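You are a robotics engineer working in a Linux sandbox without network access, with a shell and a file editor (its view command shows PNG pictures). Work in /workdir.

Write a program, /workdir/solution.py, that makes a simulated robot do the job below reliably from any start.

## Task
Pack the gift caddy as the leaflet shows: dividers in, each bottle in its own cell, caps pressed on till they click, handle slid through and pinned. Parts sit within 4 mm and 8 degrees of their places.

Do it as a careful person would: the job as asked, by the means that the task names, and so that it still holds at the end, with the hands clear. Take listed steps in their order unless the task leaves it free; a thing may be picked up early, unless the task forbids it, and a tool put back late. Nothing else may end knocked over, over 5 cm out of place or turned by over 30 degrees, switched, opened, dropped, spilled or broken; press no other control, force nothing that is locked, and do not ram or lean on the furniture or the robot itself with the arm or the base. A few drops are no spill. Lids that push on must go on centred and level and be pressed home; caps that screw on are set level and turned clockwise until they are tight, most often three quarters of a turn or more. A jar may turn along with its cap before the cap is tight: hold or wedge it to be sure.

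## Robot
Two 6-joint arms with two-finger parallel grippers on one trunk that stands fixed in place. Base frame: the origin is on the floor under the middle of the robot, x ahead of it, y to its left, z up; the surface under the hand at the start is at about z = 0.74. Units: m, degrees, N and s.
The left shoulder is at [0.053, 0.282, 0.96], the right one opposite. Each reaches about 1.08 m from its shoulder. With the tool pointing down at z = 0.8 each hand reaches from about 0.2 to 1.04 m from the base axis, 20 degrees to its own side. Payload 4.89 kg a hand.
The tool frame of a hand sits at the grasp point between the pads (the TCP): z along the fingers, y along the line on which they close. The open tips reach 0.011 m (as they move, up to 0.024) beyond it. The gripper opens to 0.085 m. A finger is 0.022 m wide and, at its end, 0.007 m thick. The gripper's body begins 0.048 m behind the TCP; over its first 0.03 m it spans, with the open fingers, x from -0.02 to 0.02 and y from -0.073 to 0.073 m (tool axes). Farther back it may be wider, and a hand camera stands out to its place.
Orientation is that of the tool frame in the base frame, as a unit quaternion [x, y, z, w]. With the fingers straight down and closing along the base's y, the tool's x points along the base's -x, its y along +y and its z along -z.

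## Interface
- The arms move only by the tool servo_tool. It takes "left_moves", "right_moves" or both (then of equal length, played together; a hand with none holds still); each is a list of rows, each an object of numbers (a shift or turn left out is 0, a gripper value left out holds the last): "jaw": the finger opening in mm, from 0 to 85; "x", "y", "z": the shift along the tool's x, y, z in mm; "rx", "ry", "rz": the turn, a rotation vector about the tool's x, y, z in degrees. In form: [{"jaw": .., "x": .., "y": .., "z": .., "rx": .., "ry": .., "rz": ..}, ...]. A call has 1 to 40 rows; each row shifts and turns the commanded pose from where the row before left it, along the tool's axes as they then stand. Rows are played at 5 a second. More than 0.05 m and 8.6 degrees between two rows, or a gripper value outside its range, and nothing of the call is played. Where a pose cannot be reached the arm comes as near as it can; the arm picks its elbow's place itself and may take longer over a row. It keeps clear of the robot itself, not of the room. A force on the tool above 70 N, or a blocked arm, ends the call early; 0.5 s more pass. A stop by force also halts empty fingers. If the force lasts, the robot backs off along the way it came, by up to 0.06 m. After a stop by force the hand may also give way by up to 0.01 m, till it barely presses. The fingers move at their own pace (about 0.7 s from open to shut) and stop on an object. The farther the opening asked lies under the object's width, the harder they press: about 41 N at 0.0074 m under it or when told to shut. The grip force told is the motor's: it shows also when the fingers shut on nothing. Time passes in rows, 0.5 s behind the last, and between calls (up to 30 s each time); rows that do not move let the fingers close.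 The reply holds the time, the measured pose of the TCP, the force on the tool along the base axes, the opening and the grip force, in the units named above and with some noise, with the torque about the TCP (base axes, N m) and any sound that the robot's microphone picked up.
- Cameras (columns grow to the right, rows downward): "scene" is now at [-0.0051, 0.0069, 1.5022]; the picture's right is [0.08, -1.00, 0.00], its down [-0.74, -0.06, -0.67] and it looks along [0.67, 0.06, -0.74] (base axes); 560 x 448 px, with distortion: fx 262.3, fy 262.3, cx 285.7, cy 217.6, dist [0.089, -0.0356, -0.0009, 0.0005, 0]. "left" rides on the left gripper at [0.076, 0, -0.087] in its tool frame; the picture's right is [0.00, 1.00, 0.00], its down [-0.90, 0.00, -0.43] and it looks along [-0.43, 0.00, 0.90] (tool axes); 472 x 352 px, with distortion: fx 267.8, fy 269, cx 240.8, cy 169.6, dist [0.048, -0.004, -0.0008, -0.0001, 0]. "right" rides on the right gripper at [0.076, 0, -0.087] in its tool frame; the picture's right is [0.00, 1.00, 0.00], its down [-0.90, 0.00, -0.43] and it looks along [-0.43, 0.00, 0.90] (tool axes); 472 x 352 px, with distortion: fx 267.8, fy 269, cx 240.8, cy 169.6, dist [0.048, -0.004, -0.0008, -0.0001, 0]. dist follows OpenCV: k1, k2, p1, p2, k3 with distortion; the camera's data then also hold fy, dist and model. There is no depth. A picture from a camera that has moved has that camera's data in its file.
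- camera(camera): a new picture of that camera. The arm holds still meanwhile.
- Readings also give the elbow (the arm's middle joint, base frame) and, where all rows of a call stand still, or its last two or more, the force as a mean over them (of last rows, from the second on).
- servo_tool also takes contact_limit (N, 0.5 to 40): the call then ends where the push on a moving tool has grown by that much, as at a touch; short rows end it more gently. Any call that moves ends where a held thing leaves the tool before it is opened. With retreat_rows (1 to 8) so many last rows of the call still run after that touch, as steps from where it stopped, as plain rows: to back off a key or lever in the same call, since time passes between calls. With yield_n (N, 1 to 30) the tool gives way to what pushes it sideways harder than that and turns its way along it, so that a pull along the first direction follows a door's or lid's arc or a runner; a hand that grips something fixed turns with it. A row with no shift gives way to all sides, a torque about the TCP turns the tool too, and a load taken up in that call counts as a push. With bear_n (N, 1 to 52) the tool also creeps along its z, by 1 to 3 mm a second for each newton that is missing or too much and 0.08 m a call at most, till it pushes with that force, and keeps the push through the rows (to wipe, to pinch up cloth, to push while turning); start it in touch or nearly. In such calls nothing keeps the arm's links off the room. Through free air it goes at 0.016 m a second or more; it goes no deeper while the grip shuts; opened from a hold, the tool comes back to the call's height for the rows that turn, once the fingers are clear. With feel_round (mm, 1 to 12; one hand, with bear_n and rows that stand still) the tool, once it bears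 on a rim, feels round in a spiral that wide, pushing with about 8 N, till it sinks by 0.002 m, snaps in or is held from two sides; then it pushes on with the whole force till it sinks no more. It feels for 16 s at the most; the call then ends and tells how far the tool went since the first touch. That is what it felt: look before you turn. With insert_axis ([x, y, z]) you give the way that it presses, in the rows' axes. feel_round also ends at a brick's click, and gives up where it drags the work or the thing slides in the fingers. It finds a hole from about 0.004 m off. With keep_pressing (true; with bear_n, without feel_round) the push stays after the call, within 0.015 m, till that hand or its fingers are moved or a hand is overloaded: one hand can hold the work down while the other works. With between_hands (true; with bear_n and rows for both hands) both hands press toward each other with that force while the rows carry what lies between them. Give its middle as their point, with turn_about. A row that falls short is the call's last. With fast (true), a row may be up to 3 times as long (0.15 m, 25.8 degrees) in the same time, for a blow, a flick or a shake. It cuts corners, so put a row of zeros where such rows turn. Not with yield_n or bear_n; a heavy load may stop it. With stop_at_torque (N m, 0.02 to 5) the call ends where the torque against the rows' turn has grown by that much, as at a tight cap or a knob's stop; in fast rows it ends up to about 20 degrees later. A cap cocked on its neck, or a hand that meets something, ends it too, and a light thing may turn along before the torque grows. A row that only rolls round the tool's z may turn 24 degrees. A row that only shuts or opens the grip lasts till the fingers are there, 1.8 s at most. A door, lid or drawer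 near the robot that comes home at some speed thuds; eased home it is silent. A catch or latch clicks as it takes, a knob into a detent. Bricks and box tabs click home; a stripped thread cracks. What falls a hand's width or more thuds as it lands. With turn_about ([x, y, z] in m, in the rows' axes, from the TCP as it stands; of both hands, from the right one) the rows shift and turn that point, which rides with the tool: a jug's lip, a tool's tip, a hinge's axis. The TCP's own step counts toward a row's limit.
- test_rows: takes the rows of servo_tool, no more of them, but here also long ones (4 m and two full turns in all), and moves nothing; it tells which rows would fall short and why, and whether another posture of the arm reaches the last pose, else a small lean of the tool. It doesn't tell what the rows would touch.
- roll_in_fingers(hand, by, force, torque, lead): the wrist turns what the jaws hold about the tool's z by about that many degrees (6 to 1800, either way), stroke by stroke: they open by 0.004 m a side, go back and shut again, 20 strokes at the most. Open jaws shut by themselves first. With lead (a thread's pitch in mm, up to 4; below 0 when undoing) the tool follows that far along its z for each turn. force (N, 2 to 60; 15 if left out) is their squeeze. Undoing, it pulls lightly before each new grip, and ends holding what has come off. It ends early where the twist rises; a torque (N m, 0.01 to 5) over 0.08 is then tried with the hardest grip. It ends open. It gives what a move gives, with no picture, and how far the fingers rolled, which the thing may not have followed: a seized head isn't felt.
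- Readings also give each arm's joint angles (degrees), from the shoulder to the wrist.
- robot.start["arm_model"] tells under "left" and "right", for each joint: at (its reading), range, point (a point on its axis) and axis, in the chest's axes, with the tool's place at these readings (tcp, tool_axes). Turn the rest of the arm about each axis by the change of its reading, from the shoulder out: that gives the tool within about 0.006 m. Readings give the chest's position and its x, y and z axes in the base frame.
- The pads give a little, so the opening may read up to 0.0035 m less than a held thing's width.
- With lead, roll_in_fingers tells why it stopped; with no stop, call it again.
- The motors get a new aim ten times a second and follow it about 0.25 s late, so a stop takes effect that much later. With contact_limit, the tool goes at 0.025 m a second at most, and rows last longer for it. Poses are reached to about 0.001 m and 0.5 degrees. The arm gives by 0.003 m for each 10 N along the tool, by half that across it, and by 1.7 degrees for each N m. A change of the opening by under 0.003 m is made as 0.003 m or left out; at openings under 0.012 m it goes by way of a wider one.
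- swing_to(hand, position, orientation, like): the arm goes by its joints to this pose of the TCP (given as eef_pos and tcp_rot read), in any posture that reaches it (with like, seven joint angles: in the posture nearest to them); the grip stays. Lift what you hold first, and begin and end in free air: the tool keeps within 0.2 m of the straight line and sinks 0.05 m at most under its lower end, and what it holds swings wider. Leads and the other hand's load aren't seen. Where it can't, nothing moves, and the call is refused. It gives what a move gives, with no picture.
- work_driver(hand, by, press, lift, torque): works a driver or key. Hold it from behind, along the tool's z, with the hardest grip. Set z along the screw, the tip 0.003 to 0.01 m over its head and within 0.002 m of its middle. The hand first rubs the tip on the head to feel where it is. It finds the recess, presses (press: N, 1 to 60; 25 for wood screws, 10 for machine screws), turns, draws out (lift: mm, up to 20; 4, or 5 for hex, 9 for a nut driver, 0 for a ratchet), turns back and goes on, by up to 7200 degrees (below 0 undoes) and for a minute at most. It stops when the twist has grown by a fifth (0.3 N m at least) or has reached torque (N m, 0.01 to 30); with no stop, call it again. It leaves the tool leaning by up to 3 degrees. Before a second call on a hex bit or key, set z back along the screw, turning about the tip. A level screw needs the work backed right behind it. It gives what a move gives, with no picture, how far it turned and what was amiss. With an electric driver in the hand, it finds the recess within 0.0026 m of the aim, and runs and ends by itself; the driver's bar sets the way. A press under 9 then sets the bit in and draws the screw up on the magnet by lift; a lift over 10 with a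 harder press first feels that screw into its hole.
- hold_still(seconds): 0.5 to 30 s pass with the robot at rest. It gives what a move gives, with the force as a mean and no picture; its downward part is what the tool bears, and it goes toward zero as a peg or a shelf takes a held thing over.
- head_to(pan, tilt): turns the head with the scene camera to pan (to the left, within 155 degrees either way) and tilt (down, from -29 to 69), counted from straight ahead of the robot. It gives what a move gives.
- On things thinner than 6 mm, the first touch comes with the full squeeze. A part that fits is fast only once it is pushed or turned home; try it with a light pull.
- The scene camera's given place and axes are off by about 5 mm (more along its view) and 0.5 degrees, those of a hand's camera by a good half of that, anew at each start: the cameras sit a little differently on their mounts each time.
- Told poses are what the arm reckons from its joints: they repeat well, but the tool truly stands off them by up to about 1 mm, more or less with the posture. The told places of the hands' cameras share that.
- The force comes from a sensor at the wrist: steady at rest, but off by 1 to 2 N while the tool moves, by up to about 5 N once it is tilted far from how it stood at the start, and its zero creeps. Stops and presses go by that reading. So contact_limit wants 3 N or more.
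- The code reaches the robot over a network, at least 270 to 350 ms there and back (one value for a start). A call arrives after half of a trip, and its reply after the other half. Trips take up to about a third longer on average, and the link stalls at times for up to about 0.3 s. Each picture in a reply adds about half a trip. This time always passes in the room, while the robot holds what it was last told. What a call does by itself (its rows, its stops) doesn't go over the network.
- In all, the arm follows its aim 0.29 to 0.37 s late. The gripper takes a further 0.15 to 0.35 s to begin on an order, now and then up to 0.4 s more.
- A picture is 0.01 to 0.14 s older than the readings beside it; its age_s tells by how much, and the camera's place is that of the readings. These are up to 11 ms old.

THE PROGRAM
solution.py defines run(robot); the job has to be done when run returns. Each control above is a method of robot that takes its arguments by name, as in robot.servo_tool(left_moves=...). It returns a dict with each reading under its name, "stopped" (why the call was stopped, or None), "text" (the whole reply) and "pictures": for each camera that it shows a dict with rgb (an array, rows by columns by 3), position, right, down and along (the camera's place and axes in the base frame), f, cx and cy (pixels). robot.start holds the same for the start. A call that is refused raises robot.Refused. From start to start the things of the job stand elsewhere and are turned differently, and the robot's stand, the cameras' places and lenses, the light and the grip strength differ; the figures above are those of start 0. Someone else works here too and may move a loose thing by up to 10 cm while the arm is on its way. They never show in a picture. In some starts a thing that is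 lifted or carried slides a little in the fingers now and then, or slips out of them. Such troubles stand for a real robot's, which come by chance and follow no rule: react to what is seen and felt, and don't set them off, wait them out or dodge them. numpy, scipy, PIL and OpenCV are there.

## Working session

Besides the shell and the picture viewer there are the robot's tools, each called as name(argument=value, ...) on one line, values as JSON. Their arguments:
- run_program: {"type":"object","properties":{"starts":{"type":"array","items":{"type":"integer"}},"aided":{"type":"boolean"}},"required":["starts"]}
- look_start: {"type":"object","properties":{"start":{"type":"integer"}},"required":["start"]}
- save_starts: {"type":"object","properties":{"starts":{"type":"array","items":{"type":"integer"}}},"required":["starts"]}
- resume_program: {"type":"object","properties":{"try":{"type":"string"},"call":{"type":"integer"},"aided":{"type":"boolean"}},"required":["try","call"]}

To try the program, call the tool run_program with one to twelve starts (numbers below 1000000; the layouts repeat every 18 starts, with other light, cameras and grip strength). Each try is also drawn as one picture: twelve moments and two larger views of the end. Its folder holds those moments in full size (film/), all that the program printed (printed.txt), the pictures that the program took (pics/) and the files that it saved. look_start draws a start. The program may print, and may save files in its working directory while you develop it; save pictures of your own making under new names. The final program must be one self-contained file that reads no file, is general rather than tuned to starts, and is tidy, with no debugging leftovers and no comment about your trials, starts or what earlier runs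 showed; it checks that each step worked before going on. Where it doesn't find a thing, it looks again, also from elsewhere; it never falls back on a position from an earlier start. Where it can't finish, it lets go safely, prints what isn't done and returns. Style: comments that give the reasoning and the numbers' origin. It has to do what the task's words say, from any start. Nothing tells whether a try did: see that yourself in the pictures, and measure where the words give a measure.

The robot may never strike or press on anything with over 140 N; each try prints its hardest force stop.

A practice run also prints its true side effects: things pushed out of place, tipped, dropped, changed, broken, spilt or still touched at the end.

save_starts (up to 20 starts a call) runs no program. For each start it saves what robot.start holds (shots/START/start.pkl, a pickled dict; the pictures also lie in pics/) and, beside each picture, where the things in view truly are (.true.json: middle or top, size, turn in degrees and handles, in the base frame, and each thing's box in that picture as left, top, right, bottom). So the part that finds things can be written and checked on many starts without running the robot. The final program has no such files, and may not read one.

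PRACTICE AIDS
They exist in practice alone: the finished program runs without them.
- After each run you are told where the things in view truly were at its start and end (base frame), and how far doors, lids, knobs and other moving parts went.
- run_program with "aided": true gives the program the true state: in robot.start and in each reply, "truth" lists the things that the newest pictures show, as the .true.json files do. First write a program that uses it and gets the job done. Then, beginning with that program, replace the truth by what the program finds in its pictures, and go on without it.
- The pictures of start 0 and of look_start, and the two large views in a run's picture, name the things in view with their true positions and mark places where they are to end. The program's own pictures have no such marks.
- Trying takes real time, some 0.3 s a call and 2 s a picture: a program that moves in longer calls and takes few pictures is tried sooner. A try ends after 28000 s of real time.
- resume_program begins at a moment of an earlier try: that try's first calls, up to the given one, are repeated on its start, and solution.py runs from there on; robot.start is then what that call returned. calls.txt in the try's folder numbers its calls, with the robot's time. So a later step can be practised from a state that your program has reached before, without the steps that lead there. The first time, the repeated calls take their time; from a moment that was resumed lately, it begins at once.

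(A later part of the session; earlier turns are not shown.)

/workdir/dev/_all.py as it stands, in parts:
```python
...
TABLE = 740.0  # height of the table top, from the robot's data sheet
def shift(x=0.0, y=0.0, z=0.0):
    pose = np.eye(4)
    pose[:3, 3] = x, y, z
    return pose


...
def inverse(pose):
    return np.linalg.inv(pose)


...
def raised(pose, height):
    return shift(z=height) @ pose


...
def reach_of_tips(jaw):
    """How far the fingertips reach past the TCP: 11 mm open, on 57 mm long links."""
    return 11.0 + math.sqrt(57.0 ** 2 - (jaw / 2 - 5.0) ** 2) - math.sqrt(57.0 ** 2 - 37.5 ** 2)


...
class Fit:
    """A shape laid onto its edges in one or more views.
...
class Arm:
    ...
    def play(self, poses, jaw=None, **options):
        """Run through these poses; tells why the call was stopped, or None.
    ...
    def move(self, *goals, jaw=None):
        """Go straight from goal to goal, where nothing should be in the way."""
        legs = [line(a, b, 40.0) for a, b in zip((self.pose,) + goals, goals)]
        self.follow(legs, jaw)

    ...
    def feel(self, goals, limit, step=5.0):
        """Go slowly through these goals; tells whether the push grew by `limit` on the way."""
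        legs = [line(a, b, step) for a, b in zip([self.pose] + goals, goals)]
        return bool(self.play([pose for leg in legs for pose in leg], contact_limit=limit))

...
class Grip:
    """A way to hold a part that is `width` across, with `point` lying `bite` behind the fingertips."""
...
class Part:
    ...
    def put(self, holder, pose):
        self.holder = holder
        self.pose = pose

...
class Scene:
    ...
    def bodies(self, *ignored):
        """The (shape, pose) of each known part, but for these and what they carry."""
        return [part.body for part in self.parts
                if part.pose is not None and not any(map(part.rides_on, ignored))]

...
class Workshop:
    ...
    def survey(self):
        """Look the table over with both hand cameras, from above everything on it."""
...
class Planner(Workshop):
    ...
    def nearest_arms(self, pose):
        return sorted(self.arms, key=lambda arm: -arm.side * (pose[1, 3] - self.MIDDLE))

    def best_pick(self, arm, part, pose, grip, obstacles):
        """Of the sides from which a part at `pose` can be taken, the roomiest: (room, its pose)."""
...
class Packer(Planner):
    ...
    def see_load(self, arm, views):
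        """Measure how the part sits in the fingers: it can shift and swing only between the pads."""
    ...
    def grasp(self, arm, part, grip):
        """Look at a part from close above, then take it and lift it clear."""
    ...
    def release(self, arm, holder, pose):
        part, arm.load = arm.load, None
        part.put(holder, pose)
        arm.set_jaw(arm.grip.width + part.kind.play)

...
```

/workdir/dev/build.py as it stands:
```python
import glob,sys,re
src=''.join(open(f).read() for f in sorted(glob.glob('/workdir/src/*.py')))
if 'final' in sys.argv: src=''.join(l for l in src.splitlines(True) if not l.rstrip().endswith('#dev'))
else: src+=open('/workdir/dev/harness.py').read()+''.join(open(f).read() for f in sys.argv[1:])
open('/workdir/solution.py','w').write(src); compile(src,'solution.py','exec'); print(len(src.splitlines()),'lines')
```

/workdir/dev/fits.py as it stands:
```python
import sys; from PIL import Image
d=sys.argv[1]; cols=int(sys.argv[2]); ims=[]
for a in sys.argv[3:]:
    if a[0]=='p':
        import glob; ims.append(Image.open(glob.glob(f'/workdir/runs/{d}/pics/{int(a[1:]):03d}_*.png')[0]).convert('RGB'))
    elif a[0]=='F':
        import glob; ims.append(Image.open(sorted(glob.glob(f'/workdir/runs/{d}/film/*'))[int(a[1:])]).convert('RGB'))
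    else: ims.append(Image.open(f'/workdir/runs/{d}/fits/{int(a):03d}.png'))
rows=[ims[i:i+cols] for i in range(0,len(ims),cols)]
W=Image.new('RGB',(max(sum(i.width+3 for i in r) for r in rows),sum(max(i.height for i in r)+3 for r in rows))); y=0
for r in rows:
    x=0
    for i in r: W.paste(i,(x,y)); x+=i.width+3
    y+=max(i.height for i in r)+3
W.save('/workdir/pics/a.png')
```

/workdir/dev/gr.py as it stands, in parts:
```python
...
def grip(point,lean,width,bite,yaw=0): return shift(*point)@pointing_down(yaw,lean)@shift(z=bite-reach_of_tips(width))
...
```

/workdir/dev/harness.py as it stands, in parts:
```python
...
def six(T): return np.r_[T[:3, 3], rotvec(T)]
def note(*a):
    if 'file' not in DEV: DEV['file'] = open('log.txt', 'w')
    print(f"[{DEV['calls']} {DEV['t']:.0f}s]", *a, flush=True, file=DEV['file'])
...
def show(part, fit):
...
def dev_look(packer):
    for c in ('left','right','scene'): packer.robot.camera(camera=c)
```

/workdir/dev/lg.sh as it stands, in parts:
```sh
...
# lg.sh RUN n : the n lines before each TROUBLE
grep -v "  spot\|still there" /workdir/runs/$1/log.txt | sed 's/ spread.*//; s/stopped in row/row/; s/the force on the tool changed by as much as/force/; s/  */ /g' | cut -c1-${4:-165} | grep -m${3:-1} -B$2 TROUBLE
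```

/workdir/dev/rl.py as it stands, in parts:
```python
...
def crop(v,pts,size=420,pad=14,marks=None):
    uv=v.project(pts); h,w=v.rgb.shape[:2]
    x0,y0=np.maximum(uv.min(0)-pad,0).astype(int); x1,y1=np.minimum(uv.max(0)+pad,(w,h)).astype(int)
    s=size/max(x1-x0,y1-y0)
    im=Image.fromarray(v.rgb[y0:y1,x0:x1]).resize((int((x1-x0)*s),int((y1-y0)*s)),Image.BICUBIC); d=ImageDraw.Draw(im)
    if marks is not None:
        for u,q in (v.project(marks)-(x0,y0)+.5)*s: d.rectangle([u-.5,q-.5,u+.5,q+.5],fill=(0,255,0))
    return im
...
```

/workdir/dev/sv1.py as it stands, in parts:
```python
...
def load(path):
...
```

```bash
cd /workdir && grep -v "  spot\|still there" runs/011_start14/log.txt | sed 's/ spread.*//; s/stopped in row/row/; s/the force on the tool changed by as much as/force/; s/  */ /g' | cut -c1-150 | awk '/^\[210 /,/^\[330 /' | grep -v "hold vs\|caddy 0.9\|press" | head -90; ls runs/011_start14/pics | sed -n '60,90p' | tr '\n' ' '; python3 - <<'E'
import pickle
log=pickle.load(open('/workdir/runs/011_start14/log.pkl','rb'))
for i in range(205,213): print(i,log[i][0],{k:(len(v) if isinstance(v,list) else v) for k,v in log[i][1].items()},log[i][2].get('text','')[:0], log[i][2].get('left_grip_width'),log[i][2].get('heard'))
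E
```

```text
[210 517s] TROUBLE the fingers missed the cap
[213 517s] travel left [ 450. 490. 1080.] room 18 h 190 False
[236 552s] survey: missing []
[236 552s] plan cap 7.3 right
[236 552s] travel right [689.1 -9.7 832.6] room 40 h 140 False
[238 563s] fit92 cap 0.96/154 moved [-0.5 0.4 0. 0. 0. 0. ]
[241 570s] grasp [-0.2 -0.4 0.8 0. 0. 0.1] w 24.8 [-0.1 0. 0.2]
[242 571s] travel right [631.2 140.6 932.7] room 22 h 140 False
[244 575s] fit94 green bottle 0.83/152 moved [-0.1 0.3 0.1 0. -0. -0. ]
[244 575s] fit95 cap 0.92/106 moved [ 0.9 -0.1 -2. -0. 2.8 -0. ]
[244 575s] off [ 0.7 2.4 43.4 -0.3 2.9 0.2]
[246 579s] fit97 green bottle 0.80/133 moved [-0. 0. 0.2 -0. 0. -0. ]
[246 579s] fit98 cap 0.92/107 moved [ 0.4 -0. -0.7 0. 0. -0. ]
[246 579s] off [ 0. -0. 23.8 -0.1 -0.1 0.2]
[247 585s] end [ 1.1 -0.4 -1. -0.2 -0.1 0.2] [-0.7 0.1 2.7]
[250 588s] fit100 cap 0.99/158 moved [ 0.7 -0.4 -1.4 0. -0. 0. ]
[253 596s] stop right row 7 (right hand): force [-1.5 -0.3 1.5]
[260 607s] said ['heard: snap']
[261 609s] === step 13
[261 609s] plan cap 7.3 right
[261 609s] travel right [ 862.5 -138.3 832.6] room 27 h 140 False
[263 613s] fit101 cap 0.96/153 moved [-0.3 0. 0. 0. 0. 0. ]
[266 620s] grasp [ 0.5 0.5 -0.3 0.1 -0.1 -0.3] w 24.8 [-0.3 -0.1 0. ]
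[267 622s] travel right [609.6 99.2 932.2] room 18 h 190 False
[269 627s] fit102 caddy 0.89/282 moved [-0.1 0.2 -0.3 0.1 -0. 0.1]
[269 627s] fit103 white bottle 0.87/75 moved [ 1.3 0. 0.1 -0. -0. 0. ]
[269 627s] fit104 cap 0.86/101 moved [ 1.1 -0. -2.3 0.1 2.1 -0. ]
[269 627s] off [ 0.4 -0.2 44. 0.5 2. -0.1]
[271 630s] fit105 caddy 0.86/261 moved [ 0.2 0.2 0.5 0. -0. 0.1]
[271 630s] fit106 white bottle 0.87/54 moved [ 0.1 -0. 0. 0. -0. 0. ]
[271 630s] fit107 cap 0.81/81 moved [ 0.6 -0.1 -0.5 0. -2.5 -0. ]
[271 630s] off [ 0.3 -0.3 23. 0. -2.2 -0.1]
[272 636s] end [ 0.6 -0.2 -1.2 -0.3 -0.4 -0.2] [-0.4 -0.1 2.9]
[275 640s] fit109 cap 0.93/120 moved [-0.1 -0.2 -1.3 0. 0. 0. ]
[278 647s] stop right row 7 (right hand): force [-0.1 -0.1 1.4]
[282 653s] said ['heard: snap']
[283 655s] === step 14
[283 655s] plan cap 6.1 right
[283 655s] travel right [812.7 -52.2 829.2] room 18 h 140 False
[285 665s] fit110 cap 0.98/161 moved [-0.8 0.4 0. 0. 0. 0. ]
[288 672s] grasp [-0.7 -0.5 -0.4 0.3 -0. -0.2] w 24.8 [-0.6 -0.6 1. ]
[289 673s] travel right [607.2 198.3 929.5] room 18 h 190 False
[291 678s] fit112 purple bottle 0.65/105 moved [ 0.4 -0.4 0.4 -0. 0. 0. ]
[291 678s] fit113 cap 0.89/105 moved [ 1.7 0.1 -0.7 0.1 0.2 0. ]
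[291 678s] off [ 1.3 0.4 43.4 0.4 0.3 0.2]
[293 681s] fit115 purple bottle 0.71/99 moved [-0.2 -0. 0.4 0. -0. -0. ]
[293 681s] fit116 cap 0.93/110 moved [ 0.9 0. -0.3 0.1 -0.5 0. ]
[293 681s] off [ 1.4 0.1 24.6 -0.2 -0.3 0.4]
[294 685s] stop right row 11 (right hand): force [-1.4 0.2 1.9]
[294 685s] end [ 0.1 -0.3 15.2 0. -0.2 -0.2] [-1.4 0.2 1.9]
[295 687s] stop right row 6 (right hand): force [-1.6 -0.3 1.9]
[295 687s] end [ 0. -0.1 15.2 0.1 -0.3 -0.1] [-1.6 -0.3 1.9]
[297 690s] fit118 purple bottle 0.72/116 moved [-0.2 0.2 0.1 0. -0. 0. ]
[297 690s] fit119 cap 0.86/102 moved [-0. -0. -0. 0.1 0.2 -0. ]
[297 690s] off [ 1.3 -0.1 43.1 0.1 0.5 0.1]
[299 694s] fit121 purple bottle 0.74/101 moved [-0.2 -0. 0.2 -0. 0. -0. ]
[299 694s] fit122 cap 0.93/110 moved [ 0.2 -0.1 -0. 0.1 -0.3 -0. ]
[299 694s] off [-0. -0.3 24.7 -0.2 -0.2 0.2]
[300 698s] stop right row 11 (right hand): force [-1.6 -0.2 2.3]
[300 698s] end [ 0.3 0.4 14.9 0.4 -0.6 0.3] [-1.6 -0.2 2.3]
[301 700s] stop right row 6 (right hand): force [-1. 0.3 2.2]
[301 700s] end [ 0.2 0.5 14.8 -0.4 0. -0.3] [-1. 0.3 2.2]
[302 711s] said ['the right tool went since the first touch: [0.0025, -0.0007, -0.0164]', 'heard: snap']
[302 711s] stop right row 2 (right hand): it sank and bears again, or is held from two [-1.8 0.3 1.9]
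[302 711s] felt [ 3. -0.9 -16.5]
[302 711s] end [ 2.3 -1.4 -1.7 0.3 -0. -0.1] [-1.8 0.3 1.9]
[305 715s] fit124 cap 0.98/160 moved [ 1.4 -0.2 -2. 0. 0. -0. ]
[308 722s] stop right row 7 (right hand): force [-1.7 -0.3 2.7]
[309 724s] === step 15
[309 724s] plan cap 7.0 right
[309 724s] travel right [ 893.3 -293.1 832.6] room 29 h 140 False
[311 734s] fit125 cap 0.94/151 moved [-0.3 -0.2 0. 0. 0. 0. ]
[314 741s] grasp [-0.6 -0.1 -0.7 -0.3 -0.1 -0.3] w 24.8 [0.1 0.2 0.1]
[315 743s] travel right [592.9 163.4 937. ] room 16 h 140 True
[317 748s] fit127 red bottle 0.71/117 moved [-0.8 0.2 -0. -0. 0. -0. ]
[317 748s] fit128 cap 0.72/84 moved [ 0.3 -0.1 -1.1 0. 0.6 0. ]
[317 748s] off [ 0.8 -0.5 43.8 -0.3 0.6 -0.2]
[319 752s] fit130 red bottle 0.72/104 moved [ 0.2 -0.2 0. 0. -0. -0. ]
[319 752s] fit131 cap 0.86/99 moved [ 0.6 -0.1 -0.3 -0.1 -1.9 0. ]
[319 752s] off [ 0.3 -0.1 23.3 0.1 -1.9 0.4]
[320 756s] stop right row 14 (right hand): force [-0.5 -0.6 0.7]
[320 756s] end [-0.6 0.1 11.7 0.2 0. -0.1] [-0.5 -0.6 0.7]
[321 758s] stop right row 6 (right hand): force [-0.4 -0.5 0.9]
[321 758s] end [-0.6 -0. 11.7 0.2 0. -0.1] [-0.4 -0.5 0.9]
[323 761s] fit133 red bottle 0.64/107 moved [-0.2 0.3 -0.1 -0. -0. 0. ]
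[323 761s] fit134 cap 0.79/92 moved [ 0.1 0. -0.5 -0. 2.8 0. ]
[323 761s] off [ 1.7 0.1 44.3 -0.6 1.1 -0.1]
[325 765s] fit136 red bottle 0.75/107 moved [ 0.2 -0.2 -0. 0. -0. 0. ]
[325 765s] fit137 cap 0.87/104 moved [ 0. -0. -0.6 -0. 3.6 0. ]
[325 765s] off [-0.5 -0.1 22.5 0.1 3.6 0.4]
082_left.png 083_right.json 083_right.png 086_left.json 086_left.png 087_right.json 087_right.png 092_left.json 092_left.png 093_right.json 093_right.png 097_left.json 097_left.png 105_left.json 105_left.png 106_right.json 106_right.png 108_left.json 108_left.png 109_right.json 109_right.png 114_left.json 114_left.png 115_right.json 115_right.png 119_right.json 119_right.png 126_right.json 126_right.png 128_right.json 128_right.png 205 servo_tool {'left_moves': 16, 'fast': True}  0.0413 None
206 camera {'camera': 'left'}  None None
207 servo_tool {'left_moves': 3, 'fast': True}  0.0413 None
208 servo_tool {'left_moves': 8, 'contact_limit': 10.0}  0.0413 None
209 servo_tool {'left_moves': 1}  0.0 None
210 servo_tool {'left_moves': 1}  0.0416 None
211 camera {'camera': 'left'}  None None
212 camera {'camera': 'right'}  None None
```

```bash
cd /workdir && ls runs/011_start14/; cat runs/011_start14/printed.txt | head -20; sed -n '200,216p' runs/011_start14/calls.txt
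```

```text
calls.txt
film
film.png
fits
log.pkl
log.txt
pics
printed.txt
solution.py
state00_call0.pkl
state01_call22.pkl
state02_call36.pkl
state03_call55.pkl
state04_call74.pkl
state05_call93.pkl
state06_call108.pkl
state07_call122.pkl
state08_call136.pkl
state09_call151.pkl
state10_call166.pkl
state11_call180.pkl
state12_call203.pkl
state13_call261.pkl
state14_call283.pkl
state15_call309.pkl
Trying again, as the fingers missed the cap.
Trying again, as the cap is not in its place.
Trying again, as the cap is not where it was.
Trying again, as the cap is not where it was.
Trying again, as the cap is not where it was.
EXC Failed('gave up') call 447
200 493.4 s servo_tool
201 495.1 s servo_tool
202 496.8 s servo_tool
203 498.7 s servo_tool
204 503.2 s servo_tool
205 507.7 s servo_tool
206 508.1 s camera
207 510.2 s servo_tool
208 512.9 s servo_tool
209 514.8 s servo_tool
210 516.6 s servo_tool
211 517.0 s camera
212 517.6 s camera
213 518.2 s camera
214 523.0 s servo_tool
215 525.8 s servo_tool
216 526.2 s camera
```

```bash
cd /workdir && python3 dev/fits.py 011_start14 3 p206 p211 p338 p339 p340 p365 && ls runs/011_start14/pics | grep -c png
```

```text
Traceback (most recent call last):
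  File "/workdir/dev/fits.py", line 5, in <module>
    import glob; ims.append(Image.open(glob.glob(f'/workdir/runs/{d}/pics/{int(a[1:]):03d}_*.png')[0]).convert('RGB'))
                                       ~~~~~~~~~~~~~~~~~~~~~~~~~~~~~~~~~~~~~~~~~~~~~~~~~~~~~~~~~~~^^^
IndexError: list index out of range
```

```bash
cd /workdir && cat > dev/pp.py <<'E'
"""pp.py RUN cols item.. : tile pictures by call number (from log.pkl), fN = fit N, FN = film N"""
import sys,pickle,glob; from PIL import Image,ImageDraw
d=sys.argv[1]; cols=int(sys.argv[2]); ims=[]
log=pickle.load(open(f'/workdir/runs/{d}/log.pkl','rb')); base=log[0][1].get('base',0)
for a in sys.argv[3:]:
    if a[0]=='F': im=Image.open(sorted(glob.glob(f'/workdir/runs/{d}/film/*'))[int(a[1:])]).convert('RGB')
    elif a[0]=='f': im=Image.open(f'/workdir/runs/{d}/fits/{int(a[1:]):03d}.png')
    else:
        n,*c=a.split(':'); k=int(n)-base
        while log[k][0]!='camera': k+=1
        im=Image.fromarray(list(log[k][2]['pictures'].values())[0]['rgb'])
        if c:
            x0,y0,x1,y1=map(int,c[0].split(',')); im=im.crop((x0,y0,x1,y1)); s=352/im.height; im=im.resize((int(im.width*s),352),Image.BICUBIC)
        ImageDraw.Draw(im).text((2,2),str(k+base),fill=(255,255,0))
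    ims.append(im)
rows=[ims[i:i+cols] for i in range(0,len(ims),cols)]
W=Image.new('RGB',(max(sum(i.width+3 for i in r) for r in rows),sum(max(i.height for i in r)+3 for r in rows))); y=0
for r in rows:
    x=0
    for i in r: W.paste(i,(x,y)); x+=i.width+3
    y+=max(i.height for i in r)+3
W.save('/workdir/pics/a.png')
E
python3 dev/pp.py 011_start14 3 206 211 333 337 339 365
```

```text
(no output)
```

View /workdir/pics/a.png

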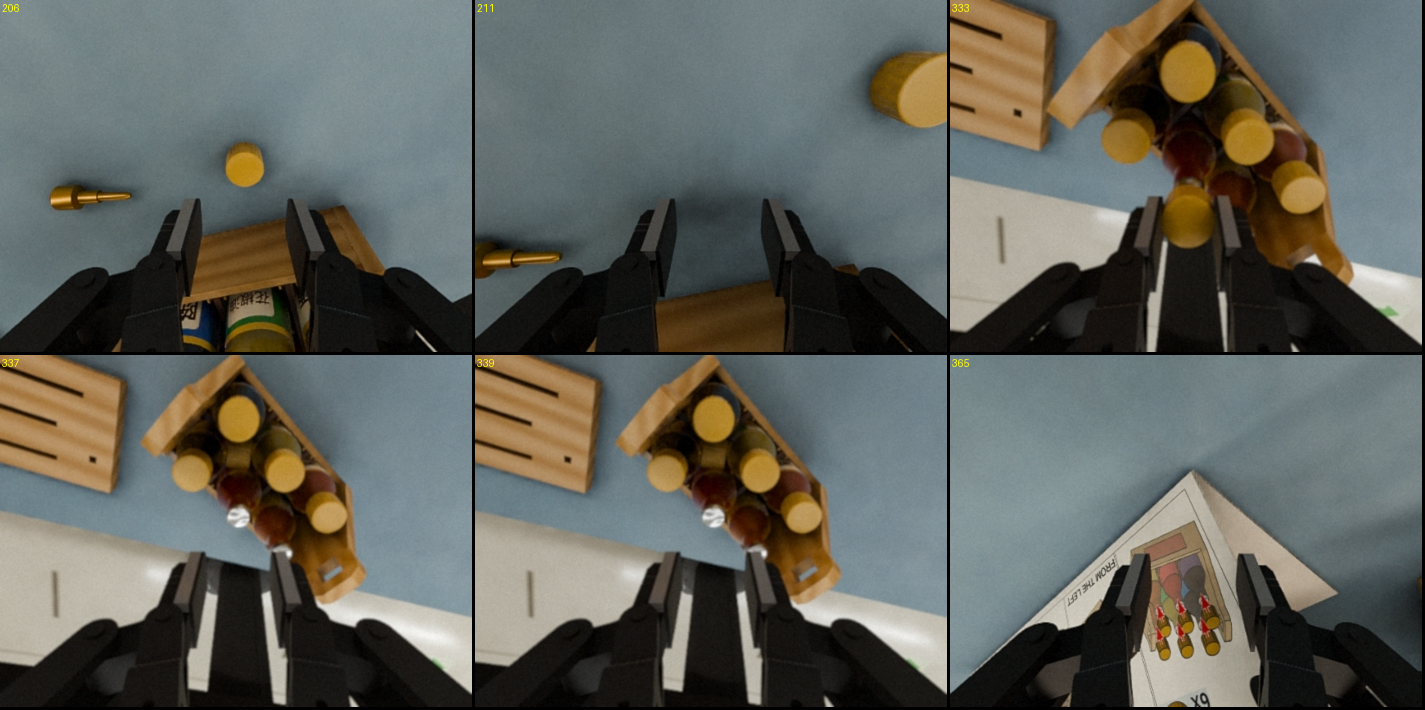

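```bash
cd /workdir && cat dev/ins.py; python3 dev/ins.py 011 cap | cut -c1-200
```

```text
import sys,re,glob
kind=sys.argv[2]
for f in sorted(glob.glob(f'/workdir/runs/{sys.argv[1]}*/log.txt')):
    for blk in open(f).read().split('=== step')[1:]:
        m=re.search(r'plan (\D*) [\d.]+ (left|right)',blk)
        if not m or kind not in m.group(1): continue
        blk=blk[blk.rindex('plan '):] if 'relocate' in blk else blk
        v=lambda tag:[[float(x) for x in l.split()] for l in re.findall(tag+r' \[([^\]]*)\]',blk)]
        H=v('hold vs grip'); E=v('  end'); lo=re.findall(r'lookout ([\d.]+)',blk)
        print(f.split('/')[-2][4:].replace('start',''),m.group(2)[0],lo[-1:] ,'hold',' '.join(f'({h[0]:.1f},{h[2]:.1f},{h[4]:.1f})' for h in H[:4]),'end',[round(e[0 if kind in('handle','pin') else 2]) for e in E][:8],'T' if 'TROUBLE' in blk else '')
13 r [] hold (-3.1,2.0,2.6) end [] T
14 r [] hold (-2.6,2.3,3.0) (-3.1,2.7,3.4) end [0] 
14 l [] hold (-2.4,1.2,2.8) (-2.8,1.9,2.9) end [-1] T
14 r [] hold (-2.8,2.7,2.1) (-2.0,3.2,-0.3) end [-1] 
14 r [] hold (-0.4,1.9,0.2) (-0.7,2.6,-0.3) (-0.8,2.7,-0.1) (-0.7,2.7,-0.4) end [15, 15, 15, 15, -2] 
14 r [] hold (-0.1,1.9,0.6) (0.4,2.2,-1.3) (-1.4,2.7,1.5) (-3.4,3.4,5.2) end [12, 12, 10, 10, 4, 4] T
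6 l [] hold (-0.8,1.9,-0.5) (-1.7,2.8,0.4) end [1] 
6 l [] hold (-2.8,1.8,1.9) (-3.1,2.3,1.7) end [0] 
6 r [] hold (-2.9,1.8,2.7) (-1.7,1.9,-0.5) end [0] 
6 r [] hold (-0.0,0.8,-0.6) (-0.9,1.7,0.2) end [1] 
6 r [] hold (-2.1,1.6,2.7) (-2.5,2.1,3.0) (-2.4,2.0,2.7) (-2.5,2.1,2.9) end [12, 12, 12, 12, 5, 5, 10, 10] T
6 r [] hold (-1.9,1.4,2.2) (-3.0,2.9,2.9) (-3.7,3.9,3.5) (-3.3,3.4,2.9) end [12, 12, 12, 12, 11, 10, 12, 12] 
8 r [] hold (0.0,1.2,-0.7) (-0.4,1.9,-1.1) end [0] 
8 r [] hold (-3.4,1.7,3.0) (-3.7,2.1,3.1) end [2] 
8 r [] hold (-1.9,2.4,-0.9) (-2.1,2.7,-1.2) end [14, -1] 
8 l [] hold (-1.1,1.9,0.9) (-1.6,2.4,1.3) end [0] 
8 r [] hold (-1.4,2.4,-0.3) (-1.8,3.1,-0.2) end [-2] 
8 r [] hold (-1.9,3.4,0.2) (-2.3,4.0,0.0) (-2.4,4.4,-0.1) (-2.4,4.3,-0.3) end [12, 12, 13, 13, -3] 
9 r [] hold (-0.1,2.3,-1.3) (-0.4,2.9,-1.4) end [-2] 
9 l [] hold (-0.2,1.9,-0.9) (-0.7,2.8,-1.0) end [-2] 
9 l [] hold (-0.8,2.1,-1.3) (-1.2,2.4,-1.0) end [0] 
9 l [] hold (-0.7,1.7,-1.2) (-1.0,2.2,-1.3) end [-2] 
9 l [] hold (-2.2,1.2,1.6) (-2.4,1.6,1.4) (-2.5,1.7,1.5) (-2.6,1.8,1.5) end [13, 13, 13, 13, 6, 6, 10, -2] 
9 r [] hold (-1.8,2.8,-0.6) (-2.4,3.6,-0.7) (-2.6,3.9,-0.8) (-2.6,4.0,-0.9) end [13, 13, 12, 12, -4] 
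```

```bash
cd /workdir && for k in bottle "long div" handle pin; do echo "== $k"; python3 dev/ins.py 011 "$k" | cut -c1-120 | awk -v k="$k" 'k!="bottle" || $1==3 || $1==4 || $1==14 || /T *$/'; done; for s in 3 4; do grep -h "TROUBLE\|said\|stop " runs/011_start$s/log.txt | cut -c1-150 | head -20; done
```

```text
== bottle
14 r [] hold (-1.7,0.8,1.1) (-1.0,-0.1,0.5) end [0] 
14 r [] hold (-1.1,2.6,1.4) (-0.0,1.5,0.5) end [0] 
14 r [] hold (2.0,-1.9,-1.4) (0.4,-1.2,0.8) end [1] 
14 l [] hold (-1.0,0.5,0.3) (-0.7,0.3,0.1) end [0] 
14 r [] hold (-1.0,2.9,0.3) (-0.3,2.2,-0.2) end [1] 
14 r [] hold (0.6,-1.3,-0.4) (0.9,-1.6,-0.7) end [1] 
== long div
1 l ['0.57'] hold (-0.3,0.3,0.0) end [] T
10 l ['0.62'] hold (-0.1,0.5,-0.1) (-0.6,0.7,0.1) end [0] 
12 l ['0.69'] hold (-0.6,0.1,0.2) (-0.4,0.7,-0.0) end [0] 
13 l ['0.58'] hold (-0.4,0.8,-0.2) (0.1,0.1,-0.9) end [0] 
14 l ['0.76'] hold (-0.9,-0.8,0.2) (-0.5,-1.2,-0.0) end [1] 
2 l ['0.78'] hold (-0.6,-0.0,-0.0) end [] T
3 l ['0.71'] hold (-0.7,-0.9,0.1) (0.4,-0.1,-0.2) end [1] 
4 l [] hold  end [] T
5 l ['0.85'] hold (-0.8,-0.6,0.2) (-0.6,-0.2,0.2) end [0] 
6 l ['0.74'] hold (-0.7,-0.1,-0.2) (-0.8,-0.1,-0.3) end [0] 
8 l ['0.75'] hold (-0.9,0.2,0.0) (-0.1,0.9,-0.5) end [0] 
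9 l ['0.74'] hold (-1.0,-0.4,0.0) (-0.6,-1.1,-0.3) end [1] 
== handle
6 l ['0.81'] hold (-0.7,1.2,-0.3) (2.7,-0.8,-0.3) end [-3] 
8 l ['0.81'] hold (-1.1,-0.7,0.5) (-0.8,-1.0,0.4) end [-2] 
9 l ['0.8'] hold (-0.7,-0.2,-0.1) (2.9,-2.3,-0.2) end [-3] 
== pin
6 l ['0.39'] hold (-0.3,1.3,0.9) (-0.6,1.7,0.9) end [0] 
8 r ['0.67'] hold (-1.6,0.7,1.2) (-1.0,-0.1,0.8) end [0] 
9 l ['0.52'] hold (0.5,0.6,-0.1) (-0.1,1.5,0.1) end [0] 
[33 77s]    stop right stopped in row 7 (right hand): the force on the tool changed by as much as  [ 0.  -0.4 -1.5]
[42 94s]    stop right stopped in row 3 (right hand): the held thing left the tool; the commanded  [ 0.  -0.5  0.1]
[42 94s] TROUBLE the red bottle slipped out of the fingers
[127 282s]    stop left stopped in row 3 (left hand): the held thing left the tool; the commanded p [-0.9  2.9  1.2]
[127 282s] TROUBLE the short divider slipped out of the fingers
[153 315s] TROUBLE the short divider is not to be seen
[178 350s] TROUBLE the short divider is not to be seen
[203 386s] TROUBLE the short divider is not to be seen
[29 69s]    stop left stopped in row 15 (left hand): the held thing left the tool; the commanded  [ 0.1  1.5 -1. ]
[29 69s] TROUBLE the long divider slipped out of the fingers
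[55 100s] TROUBLE the long divider is not to be seen
[80 135s] TROUBLE the long divider is not to be seen
[105 168s] TROUBLE the long divider is not to be seen
```

```bash
cd /workdir && python3 - <<'E'
import pickle
for s in (3,4):
    log=pickle.load(open(f'/workdir/runs/011_start{s}/log.pkl','rb'))
    for i,(n,kw,r) in enumerate(log):
        if r.get('stopped') and 'left the tool' in r['stopped']:
            for j in range(i-3,i+1):
                n,kw,r=log[j]
                h='left' if 'left_moves' in kw else 'right'
                if n=='servo_tool': print(s,j,h,len(kw[h+'_moves']),r['t'],r[h+'_eef_pos'],r[h+'_grip_width'],r[h+'_gripper_force'],r['stopped'],r.get('heard'))
E
grep -c "" runs/011_start3/log.txt; tail -5 runs/011_start3/log.txt | cut -c1-200
```

```text
3 39 right 3 87.8 [0.7167, -0.1158, 0.9002] 0.034 0.0 None None
3 40 right 8 90.5 [0.7165, -0.1151, 0.8684] 0.034 0.1 None None
3 41 right 1 92.3 [0.7164, -0.1151, 0.8684] 0.0177 32.7 None None
3 42 right 3 93.9 [0.7165, -0.1151, 0.8929] 0.0 26.1 stopped in row 3 (right hand): the held thing left the tool; the commanded pose is now the measured one None
3 124 left 3 276.4 [0.5825, 0.4332, 0.8395] 0.0201 0.1 None None
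3 125 left 8 279.0 [0.5829, 0.4332, 0.808] 0.0201 0.0 None None
3 126 left 1 280.9 [0.5829, 0.4333, 0.808] 0.0041 28.6 None None
3 127 left 3 282.5 [0.5829, 0.4334, 0.8329] 0.0 26.6 stopped in row 3 (left hand): the held thing left the tool; the commanded pose is now the measured one None
4 26 left 8 62.1 [0.5347, 0.2788, 0.8097] 0.02 0.0 None None
4 27 left 1 63.6 [0.5346, 0.2788, 0.8098] 0.0039 20.6 None None
4 28 left 3 65.1 [0.5344, 0.2788, 0.8346] 0.0039 21.8 None None
4 29 left 17 68.8 [0.6792, 0.1082, 0.9936] 0.0 20.1 stopped in row 15 (left hand): the held thing left the tool; the commanded pose is now the measured one None
233
    ~~~~^^
  File "solution.py", line 1687, in persist
    raise Failed("gave up")
<run_path>.Failed: gave up
```

```bash
cd /workdir && cat > dev/exp_slide.py <<'E'

def _run(robot):
    P=Packer(robot); P.survey(); S=P.scene
    grips=[Grip((0,0,114),18,13,0,0)]
    bad=set()
    for k in range(20):
        part=[b for b in S.bottles if b not in bad][k%(6-len(bad))]
        obstacles=S.obstacles(part)
        arm=P.nearest_arms(part.pose)[0]
        room,pose=P.best_pick(arm,part,part.pose,grips[0],obstacles)
        if room<2: continue
        part.pose=pose; home=pose
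        def look(tag):
            v=arm.look(); pads=arm.pose@shift(z=reach_of_tips(arm.jaw)-8)
            f=Fit(*part.body,[v],(4,.3,14,.3,10,.3),S.bodies(part),pads); f=Fit(part.kind.shape,f.pose,[v],(1,.3,3,.3,3,.3),S.bodies(part),pads)
            note('  HOLD',k,tag,round(f.share,2),six(inverse(arm.pose)@f.pose@arm.grip.pose),'w',round(arm.width,1))
        try:
            P.grasp(arm,part,grips[0]); look('lift')
            up=raised(arm.pose,130); side=shift(-60,-arm.side*60)@up
            arm.move(up,side); look('side')
            arm.move(up,raised(up,-130)); look('back')
            P.see_load(arm,[arm.look()])
            arm.feel([raised(home,-3)@inverse(arm.hold)],4.0,3.0); P.release(arm,None,home); arm.move(raised(arm.pose,60))
        except Failed as e:
            note('TROUBLE',k,e,arm.pose[:3,3]); dev_look(P)
            if arm.load: arm.feel([raised(home,-3)@inverse(arm.hold)],4.0,3.0); P.release(arm,None,home)
            arm.move(raised(arm.pose,60),jaw=85); dev_look(P)
            if arm.pose[2,3]>TABLE+240: bad.add(part)
            else: part.put(None,home)
E
python3 dev/build.py dev/exp_slide.py; grep -h "grasp\|down" runs/011_start*/log.txt | head -0; grep -h -A8 "relocate caddy" runs/011_start{6,8,9,13}/log.txt | cut -c1-140 | head -20
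```

```text
1793 lines
[22 28s] relocate caddy [670. 135.] -45 left
[22 28s]   travel left [616.5 309.3 971.1] room 40 h 140 False
[24 59s]     fit1 caddy 0.97/468 moved [-0.4  0.1  0.   0.   0.   0.1] spread [0.1 0.1 0.  0.  0.  0.1]
[27 66s]   grasp [ 0.  -0.  -0.5  0.1 -0.1 -0.1] w 9.9 [-1.1 -0.5  0.1]
[29 68s]     fit2 caddy 0.96/374 moved [-1.  -0.2 -0.9 -0.2  0.4  0.1] spread [0.2 0.1 0.3 0.1 0.1 0.1]
[29 68s]     hold vs grip [-0.2 -0.1  1.  -0.4  0.2 -0.1]
[29 68s]   travel left [618.2 186.5 932. ] room 25 h 140 False
[31 72s]     fit3 caddy 0.96/378 moved [-0.6 -0.1 -0.3 -0.   0.2 -0. ] spread [0.3 0.1 0.3 0.1 0.1 0.1]
[31 72s]     hold vs grip [-0.3 -0.1  1.  -0.6  0.2 -0.1]
--
[22 26s] relocate caddy [745.  60.] -60 left
[22 26s]   travel left [790.5  48.7 971.1] room 40 h 140 False
[24 57s]     fit1 caddy 0.98/448 moved [ 0.6  0.5  0.   0.   0.  -0. ] spread [0.1 0.1 0.  0.  0.  0.1]
[27 63s]   grasp [ 0.1 -0.1 -0.4 -0.4  0.2 -0. ] w 9.9 [-1.  -0.7  1.1]
[29 65s]     fit2 caddy 0.98/376 moved [-1.6 -0.2 -0.3 -0.2  0.6  0. ] spread [0.3 0.1 0.3 0.1 0.1 0.1]
[29 65s]     hold vs grip [ 0.3  0.1 -0.   0.6 -0.2 -0. ]
[29 65s]   travel left [708.1 123.2 931.1] room 40 h 320 False
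[31 73s]     fit3 caddy 1.00/382 moved [-0.8 -0.  -0.4 -0.   0.3 -0.1] spread [0.2 0.1 0.3 0.1 0.1 0.1]
[31 73s]     hold vs grip [ 0.5  0.2  0.1  0.9 -0.2  0.1]
--
```

run_program(starts=[3,4])

```text
start 3: the program ran to its end; ended at 532 s after 283 calls; force stops 0; side effects: none; picture: runs/012_start3/film.png
truly, at the start (base frame, m): gift caddy middle [0.747, 0.221, 0.825], turned -101.0 degrees; long divider middle [0.644, 0.481, 0.771], turned -78.0 degrees; short divider middle [0.61, 0.473, 0.771], turned -78.0 degrees; short divider middle [0.575, 0.466, 0.771], turned -78.0 degrees; purple soy miniature middle [0.617, 0.18, 0.802], turned 108.0 degrees; red chilli oil miniature middle [0.716, -0.115, 0.802], turned -83.0 degrees; yellow sesame oil miniature middle [0.914, -0.117, 0.802], turned -38.0 degrees; blue vinegar miniature middle [0.644, 0.05, 0.802], turned -172.0 degrees; green pepper oil miniature middle [0.598, -0.129, 0.802], turned 124.0 degrees; white rice wine miniature middle [0.542, 0.065, 0.802], turned -82.0 degrees; caddy handle middle [0.748, 0.516, 0.748], turned -103.0 degrees; handle pin middle [0.621, 0.29, 0.749], turned -94.0 degrees; gift cap middle [0.672, -0.187, 0.75], turned 140.0 degrees; gift cap middle [0.721, -0.199, 0.75], turned 61.0 degrees; gift cap middle [0.667, -0.242, 0.75], turned -19.0 degrees; gift cap middle [0.78, -0.02, 0.75], turned -129.0 degrees
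truly, at the end (base frame, m): gift caddy middle [0.747, 0.221, 0.825], turned -101.0 degrees; long divider middle [0.644, 0.481, 0.771], turned -78.0 degrees; short divider middle [0.61, 0.473, 0.771], turned -78.0 degrees; short divider middle [0.575, 0.466, 0.771], turned -78.0 degrees; purple soy miniature middle [0.618, 0.18, 0.802], turned 108.0 degrees; red chilli oil miniature middle [0.716, -0.114, 0.802], turned -83.0 degrees; yellow sesame oil miniature middle [0.914, -0.117, 0.802], turned -38.0 degrees; blue vinegar miniature middle [0.642, 0.051, 0.802], turned -172.0 degrees; green pepper oil miniature middle [0.598, -0.128, 0.802], turned 123.0 degrees; white rice wine miniature middle [0.543, 0.065, 0.802], turned -82.0 degrees; caddy handle middle [0.748, 0.516, 0.748], turned -103.0 degrees; handle pin middle [0.621, 0.29, 0.749], turned -94.0 degrees; gift cap middle [0.672, -0.187, 0.75], turned 140.0 degrees; gift cap middle [0.721, -0.199, 0.75], turned 61.0 degrees; gift cap middle [0.667, -0.242, 0.75], turned -19.0 degrees; gift cap middle [0.78, -0.02, 0.75], turned -129.0 degrees

start 4: the program ran to its end; ended at 562 s after 324 calls; force stops 0; side effects: none; picture: runs/012_start4/film.png
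truly, at the start (base frame, m): gift caddy middle [0.718, 0.099, 0.825], turned -33.0 degrees; long divider middle [0.538, 0.318, 0.771], turned -96.0 degrees; short divider middle [0.503, 0.322, 0.771], turned -96.0 degrees; short divider middle [0.468, 0.326, 0.771], turned -96.0 degrees; purple soy miniature middle [0.62, -0.192, 0.802], turned 147.0 degrees; red chilli oil miniature middle [0.522, -0.283, 0.802], turned 54.0 degrees; yellow sesame oil miniature middle [0.512, 0.119, 0.802], turned 173.0 degrees; blue vinegar miniature middle [0.612, -0.337, 0.802], turned 177.0 degrees; green pepper oil miniature middle [0.693, -0.107, 0.802], turned 81.0 degrees; white rice wine miniature middle [0.556, -0.094, 0.802], turned 24.0 degrees; caddy handle middle [0.796, 0.435, 0.748], turned -109.0 degrees; handle pin middle [0.609, 0.241, 0.749], turned -16.0 degrees; gift cap middle [0.698, -0.318, 0.75], turned 110.0 degrees; gift cap middle [0.571, 0.004, 0.75], turned -96.0 degrees; gift cap middle [0.816, -0.18, 0.75], turned 137.0 degrees; gift cap middle [0.615, -0.103, 0.75], turned 83.0 degrees
truly, at the end (base frame, m): gift caddy middle [0.718, 0.099, 0.825], turned -33.0 degrees; long divider middle [0.538, 0.318, 0.771], turned -96.0 degrees; short divider middle [0.503, 0.322, 0.771], turned -96.0 degrees; short divider middle [0.468, 0.326, 0.771], turned -96.0 degrees; purple soy miniature middle [0.621, -0.187, 0.802], turned 145.0 degrees; red chilli oil miniature middle [0.524, -0.283, 0.802], turned 54.0 degrees; yellow sesame oil miniature middle [0.511, 0.118, 0.802], turned 170.0 degrees; blue vinegar miniature middle [0.612, -0.337, 0.802], turned 176.0 degrees; green pepper oil miniature middle [0.692, -0.105, 0.802], turned 77.0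 degrees; white rice wine miniature middle [0.555, -0.093, 0.802], turned 32.0 degrees; caddy handle middle [0.796, 0.435, 0.748], turned -109.0 degrees; handle pin middle [0.609, 0.241, 0.749], turned -16.0 degrees; gift cap middle [0.698, -0.318, 0.75], turned 110.0 degrees; gift cap middle [0.571, 0.004, 0.75], turned -96.0 degrees; gift cap middle [0.816, -0.18, 0.75], turned 137.0 degrees; gift cap middle [0.615, -0.103, 0.75], turned 83.0 degrees
```

```bash
cd /workdir && for s in 3 4; do echo "== $s"; grep -h "HOLD\|TROUBLE\|said" runs/012_start$s/log.txt | python3 -c "
import sys,re
cur=None;out=''
for l in sys.stdin:
    m=re.search(r'HOLD (\d+) (\w+) ([\d.]+) \[(.*)\]',l)
    if m:
        v=[float(x) for x in m.group(4).split()]
        if m.group(1)!=cur: out+='\n'+m.group(1); cur=m.group(1)
        out+=f' {m.group(2)[0]}({v[0]:.0f},{v[2]:.0f},{v[4]:.0f})'
    else: out+='\n'+l.strip()[:110]
print(out)"; done
```

```text
== 3

0 l(2,-3,-2) s(2,-2,-1) b(2,-3,-2)
1 l(-0,-1,0) s(1,-2,-1) b(-0,2,0)
2 l(2,-2,-1) s(-1,0,1) b(2,-2,-1)
3 l(-1,2,1) s(-2,3,2) b(-1,2,1)
4 l(1,-1,-0) s(1,-1,-0) b(1,-1,-1)
6 l(3,-2,-1) s(0,-0,0) b(3,-2,-1)
7 l(0,0,0) s(2,-1,-1) b(0,0,-0)
8 l(2,-2,-1) s(-1,0,1) b(2,-2,-1)
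9 l(-1,2,1) s(1,-0,-1) b(-1,2,1)
10 l(1,-1,-0) s(1,-1,-0) b(1,-1,-0)
12 l(2,-2,-1) s(1,-0,-0) b(2,-2,-2)
13 l(0,-0,1) s(2,-2,-1) b(0,-0,1)
14 l(2,-2,-1) s(-1,0,1) b(2,-2,-1)
15 l(-1,2,1) s(1,-0,-0) b(-1,2,1)
16 l(1,-1,-0) s(0,-1,-0) b(1,-1,-0)
18 l(2,-2,-1) s(2,-2,-1) b(2,-2,-1)
19 l(0,0,1) s(2,-2,-0) b(0,0,1)
== 4

0 l(2,-3,-1) s(2,-2,-1) b(2,-3,-1)
1 l(0,-1,0) s(2,-2,-1) b(0,-1,0)
2 l(2,-2,-1) s(2,-2,-2) b(2,-2,-1)
3 l(2,-1,-1) s(0,-0,-0) b(-1,6,-1)
4 l(1,-1,-0) s(1,-1,-0) b(1,-1,-0)
5 l(1,-1,-0) s(0,-0,0) b(1,-1,-0)
6 l(6,5,-5) s(2,-2,-1) b(3,13,-5)
[135 250s] TROUBLE 7 the green bottle slipped out of the fingers [ 694.4 -105.2  891. ]
8 l(3,-3,-2) s(3,-3,-2) b(2,2,-1)
9 l(3,-2,-1) s(2,-0,0) b(3,-2,-1)
10 l(1,-1,0) s(1,-1,0) b(1,-1,0)
11 l(1,-1,-1) s(1,-1,-1) b(1,-1,-1)
12 l(3,-3,-1) s(2,-2,-1) b(4,8,-4)
13 l(2,-2,-1) s(1,-1,0) b(2,-2,-1)
14 l(2,-3,-2) s(2,-3,-2) b(2,-3,-2)
[255 450s] TROUBLE 15 the purple bottle slipped out of the fingers [ 623.2 -191.8  891.6]
16 l(1,-1,0) s(2,-1,-0) b(1,-1,0)
17 l(1,-1,-0) s(-0,3,1) b(-0,3,1)
18 l(3,-3,-1) s(2,-2,-1) b(-1,11,-2)
19 l(2,-2,-1) s(0,-0,0) b(2,-2,-1)
```

```bash
cd /workdir
cat > dev/exp_slide.py <<'E'

def _run(robot):
    P=Packer(robot); P.survey(); S=P.scene
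    bad=set()
    jobs=[(S.caps[k%6],Grip((0,0,14),25,11.5,0,0)) for k in range(18)]+[(S.pin,Grip((-19,0,0),18,6,180,30))]*6+[(S.handle,Grip((-91,0,0),32,4,0,-15))]*4
    for k,(part,grip) in enumerate(jobs):
        if part in bad: continue
        obstacles=S.obstacles(part)
        arm=P.nearest_arms(part.pose)[0]
        room,pose=P.best_pick(arm,part,part.pose,grip,obstacles)
        if room<2: note('skip',k,room); continue
        part.pose=pose; home=pose
        def look(tag):
            v=arm.look(); pads=arm.pose@shift(z=reach_of_tips(arm.jaw)-8)
            f=Fit(*part.body,[v],(3,.3,12,.3,10,.3),S.bodies(part),pads); f=Fit(part.kind.shape,f.pose,[v],(1,.3,3,.3,3,.3),S.bodies(part),pads); show(part,f)
            note('  HOLD',k,tag,round(f.share,2),six(inverse(arm.pose)@f.pose@arm.grip.pose),'w',round(arm.width,1))
        try:
            P.grasp(arm,part,grip); look('lift'); low=arm.pose
            up=raised(arm.pose,60)
            arm.move(up,low,up,low); look('moved')
            robot.hold_still(seconds=8); arm.play([arm.pose]); look('held')
            arm.feel([raised(home,-3)@inverse(arm.hold)],4.0,3.0); P.release(arm,None,home); arm.move(raised(arm.pose,60))
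        except Failed as e:
            note('TROUBLE',k,e,arm.pose[:3,3]); dev_look(P)
            if arm.load: arm.feel([raised(home,-3)@inverse(arm.hold)],4.0,3.0); P.release(arm,None,home)
            arm.move(raised(arm.pose,60),jaw=85); dev_look(P)
            if 'slipped' not in str(e): bad.add(part)
            part.put(None,home)
E
python3 dev/build.py dev/exp_slide.py
```

```text
1792 lines
```

run_program(starts=[4])

```text
start 4: the program ran to its end; ended at 812 s after 353 calls; force stops 0; side effects: none; picture: runs/013_start4/film.png
truly, at the start (base frame, m): gift caddy middle [0.718, 0.099, 0.825], turned -33.0 degrees; long divider middle [0.538, 0.318, 0.771], turned -96.0 degrees; short divider middle [0.503, 0.322, 0.771], turned -96.0 degrees; short divider middle [0.468, 0.326, 0.771], turned -96.0 degrees; purple soy miniature middle [0.62, -0.192, 0.802], turned 147.0 degrees; red chilli oil miniature middle [0.522, -0.283, 0.802], turned 54.0 degrees; yellow sesame oil miniature middle [0.512, 0.119, 0.802], turned 173.0 degrees; blue vinegar miniature middle [0.612, -0.337, 0.802], turned 177.0 degrees; green pepper oil miniature middle [0.693, -0.107, 0.802], turned 81.0 degrees; white rice wine miniature middle [0.556, -0.094, 0.802], turned 24.0 degrees; caddy handle middle [0.796, 0.435, 0.748], turned -109.0 degrees; handle pin middle [0.609, 0.241, 0.749], turned -16.0 degrees; gift cap middle [0.698, -0.318, 0.75], turned 110.0 degrees; gift cap middle [0.571, 0.004, 0.75], turned -96.0 degrees; gift cap middle [0.816, -0.18, 0.75], turned 137.0 degrees; gift cap middle [0.615, -0.103, 0.75], turned 83.0 degrees
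truly, at the end (base frame, m): gift caddy middle [0.718, 0.099, 0.825], turned -33.0 degrees; long divider middle [0.538, 0.318, 0.771], turned -96.0 degrees; short divider middle [0.503, 0.322, 0.771], turned -96.0 degrees; short divider middle [0.468, 0.326, 0.771], turned -96.0 degrees; purple soy miniature middle [0.62, -0.192, 0.802], turned 147.0 degrees; red chilli oil miniature middle [0.522, -0.283, 0.802], turned 54.0 degrees; yellow sesame oil miniature middle [0.512, 0.119, 0.802], turned 173.0 degrees; blue vinegar miniature middle [0.612, -0.337, 0.802], turned 177.0 degrees; green pepper oil miniature middle [0.693, -0.107, 0.802], turned 81.0 degrees; white rice wine miniature middle [0.556, -0.094, 0.802], turned 24.0 degrees; caddy handle middle [0.796, 0.435, 0.748], turned -109.0 degrees; handle pin middle [0.609, 0.241, 0.749], turned -16.0 degrees; gift cap middle [0.701, -0.319, 0.75], turned 111.0 degrees; gift cap middle [0.572, 0.004, 0.75], turned -95.0 degrees; gift cap middle [0.817, -0.18, 0.75], turned 138.0 degrees; gift cap middle [0.617, -0.103, 0.75], turned 83.0 degrees
```

```bash
cd /workdir; cat > dev/holds.sh <<'E'
grep -h "HOLD\|TROUBLE\|said\|skip" /workdir/runs/$1/log.txt | python3 -c "
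import sys,re
cur=None;out=''
for l in sys.stdin:
    m=re.search(r'HOLD (\d+) (\w+) ([\d.]+) \[(.*)\]',l)
    if m:
        v=[float(x) for x in m.group(4).split()]
        if m.group(1)!=cur: out+='\n'+m.group(1); cur=m.group(1)
        out+=f' {m.group(2)[0]}{m.group(3)[1:]}({v[0]:.0f},{v[2]:.0f},{v[4]:.0f})'
    else: out+='\n'+l.strip()[:110]
print(out)"
E
bash dev/holds.sh 013_start4
```

```text
0 l.92(-1,1,-0) m.92(-1,1,-0) h.92(-1,1,-0)
1 l.93(-1,2,-0) m.95(-1,2,-0) h.93(-1,2,-0)
2 l.93(-0,1,-1) m.93(-1,1,-1) h.93(-0,1,-1)
3 l.86(-0,0,-1) m.86(-0,0,-1) h.85(-0,0,-1)
4 l.87(0,1,-1) m.86(0,1,-1) h.86(0,1,-1)
5 l.9(0,0,-1) m.88(0,0,-1) h.89(0,0,-1)
6 l.93(-1,1,-1) m.93(-1,1,-1) h.93(-1,1,-1)
7 l.91(-2,1,-0) m.91(-2,1,-0) h.92(-2,1,-0)
8 l.93(-0,1,-1) m.93(-0,1,-1) h.92(-0,1,-1)
9 l.89(0,1,-1) m.88(0,1,-1) h.9(0,1,-1)
10 l.86(-0,0,-1) m.86(-0,0,-1) h.86(-0,0,-1)
11 l.9(0,2,-1) m.91(0,2,-1) h.91(0,2,-1)
12 l.91(-1,1,-0) m.92(-1,1,-0) h.91(-1,1,-0)
13 l.97(-1,1,-0) m.96(-1,1,-0) h.95(-0,1,-0)
14 l.93(-0,0,-1) m.93(-0,0,-1) h.93(-0,0,-1)
15 l.88(0,-0,-2) m.88(0,-0,-2) h.9(0,-0,-2)
16 l.86(-0,-0,-1) m.85(-0,-0,-1) h.85(-0,-0,-1)
17 l.9(0,1,-1) m.89(0,1,-1) h.88(0,1,-1)
[292 675s] skip 18 0.519826307537207
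[292 675s] skip 19 0.519826307537207
[292 675s] skip 20 0.519826307537207
[292 675s] skip 21 0.519826307537207
[292 675s] skip 22 0.519826307537207
[292 675s] skip 23 0.519826307537207
24 l.95(1,-3,-0) m.95(1,-3,-0) h.95(1,-3,0)
25 l.93(1,-2,0) m.93(1,-2,0) h.93(1,-2,0)
26 l.95(-1,1,0) m.94(-0,-0,0) h.94(-1,4,-4)
27 l.94(1,-3,0) m.94(1,-3,0) h.94(1,-3,0)
```

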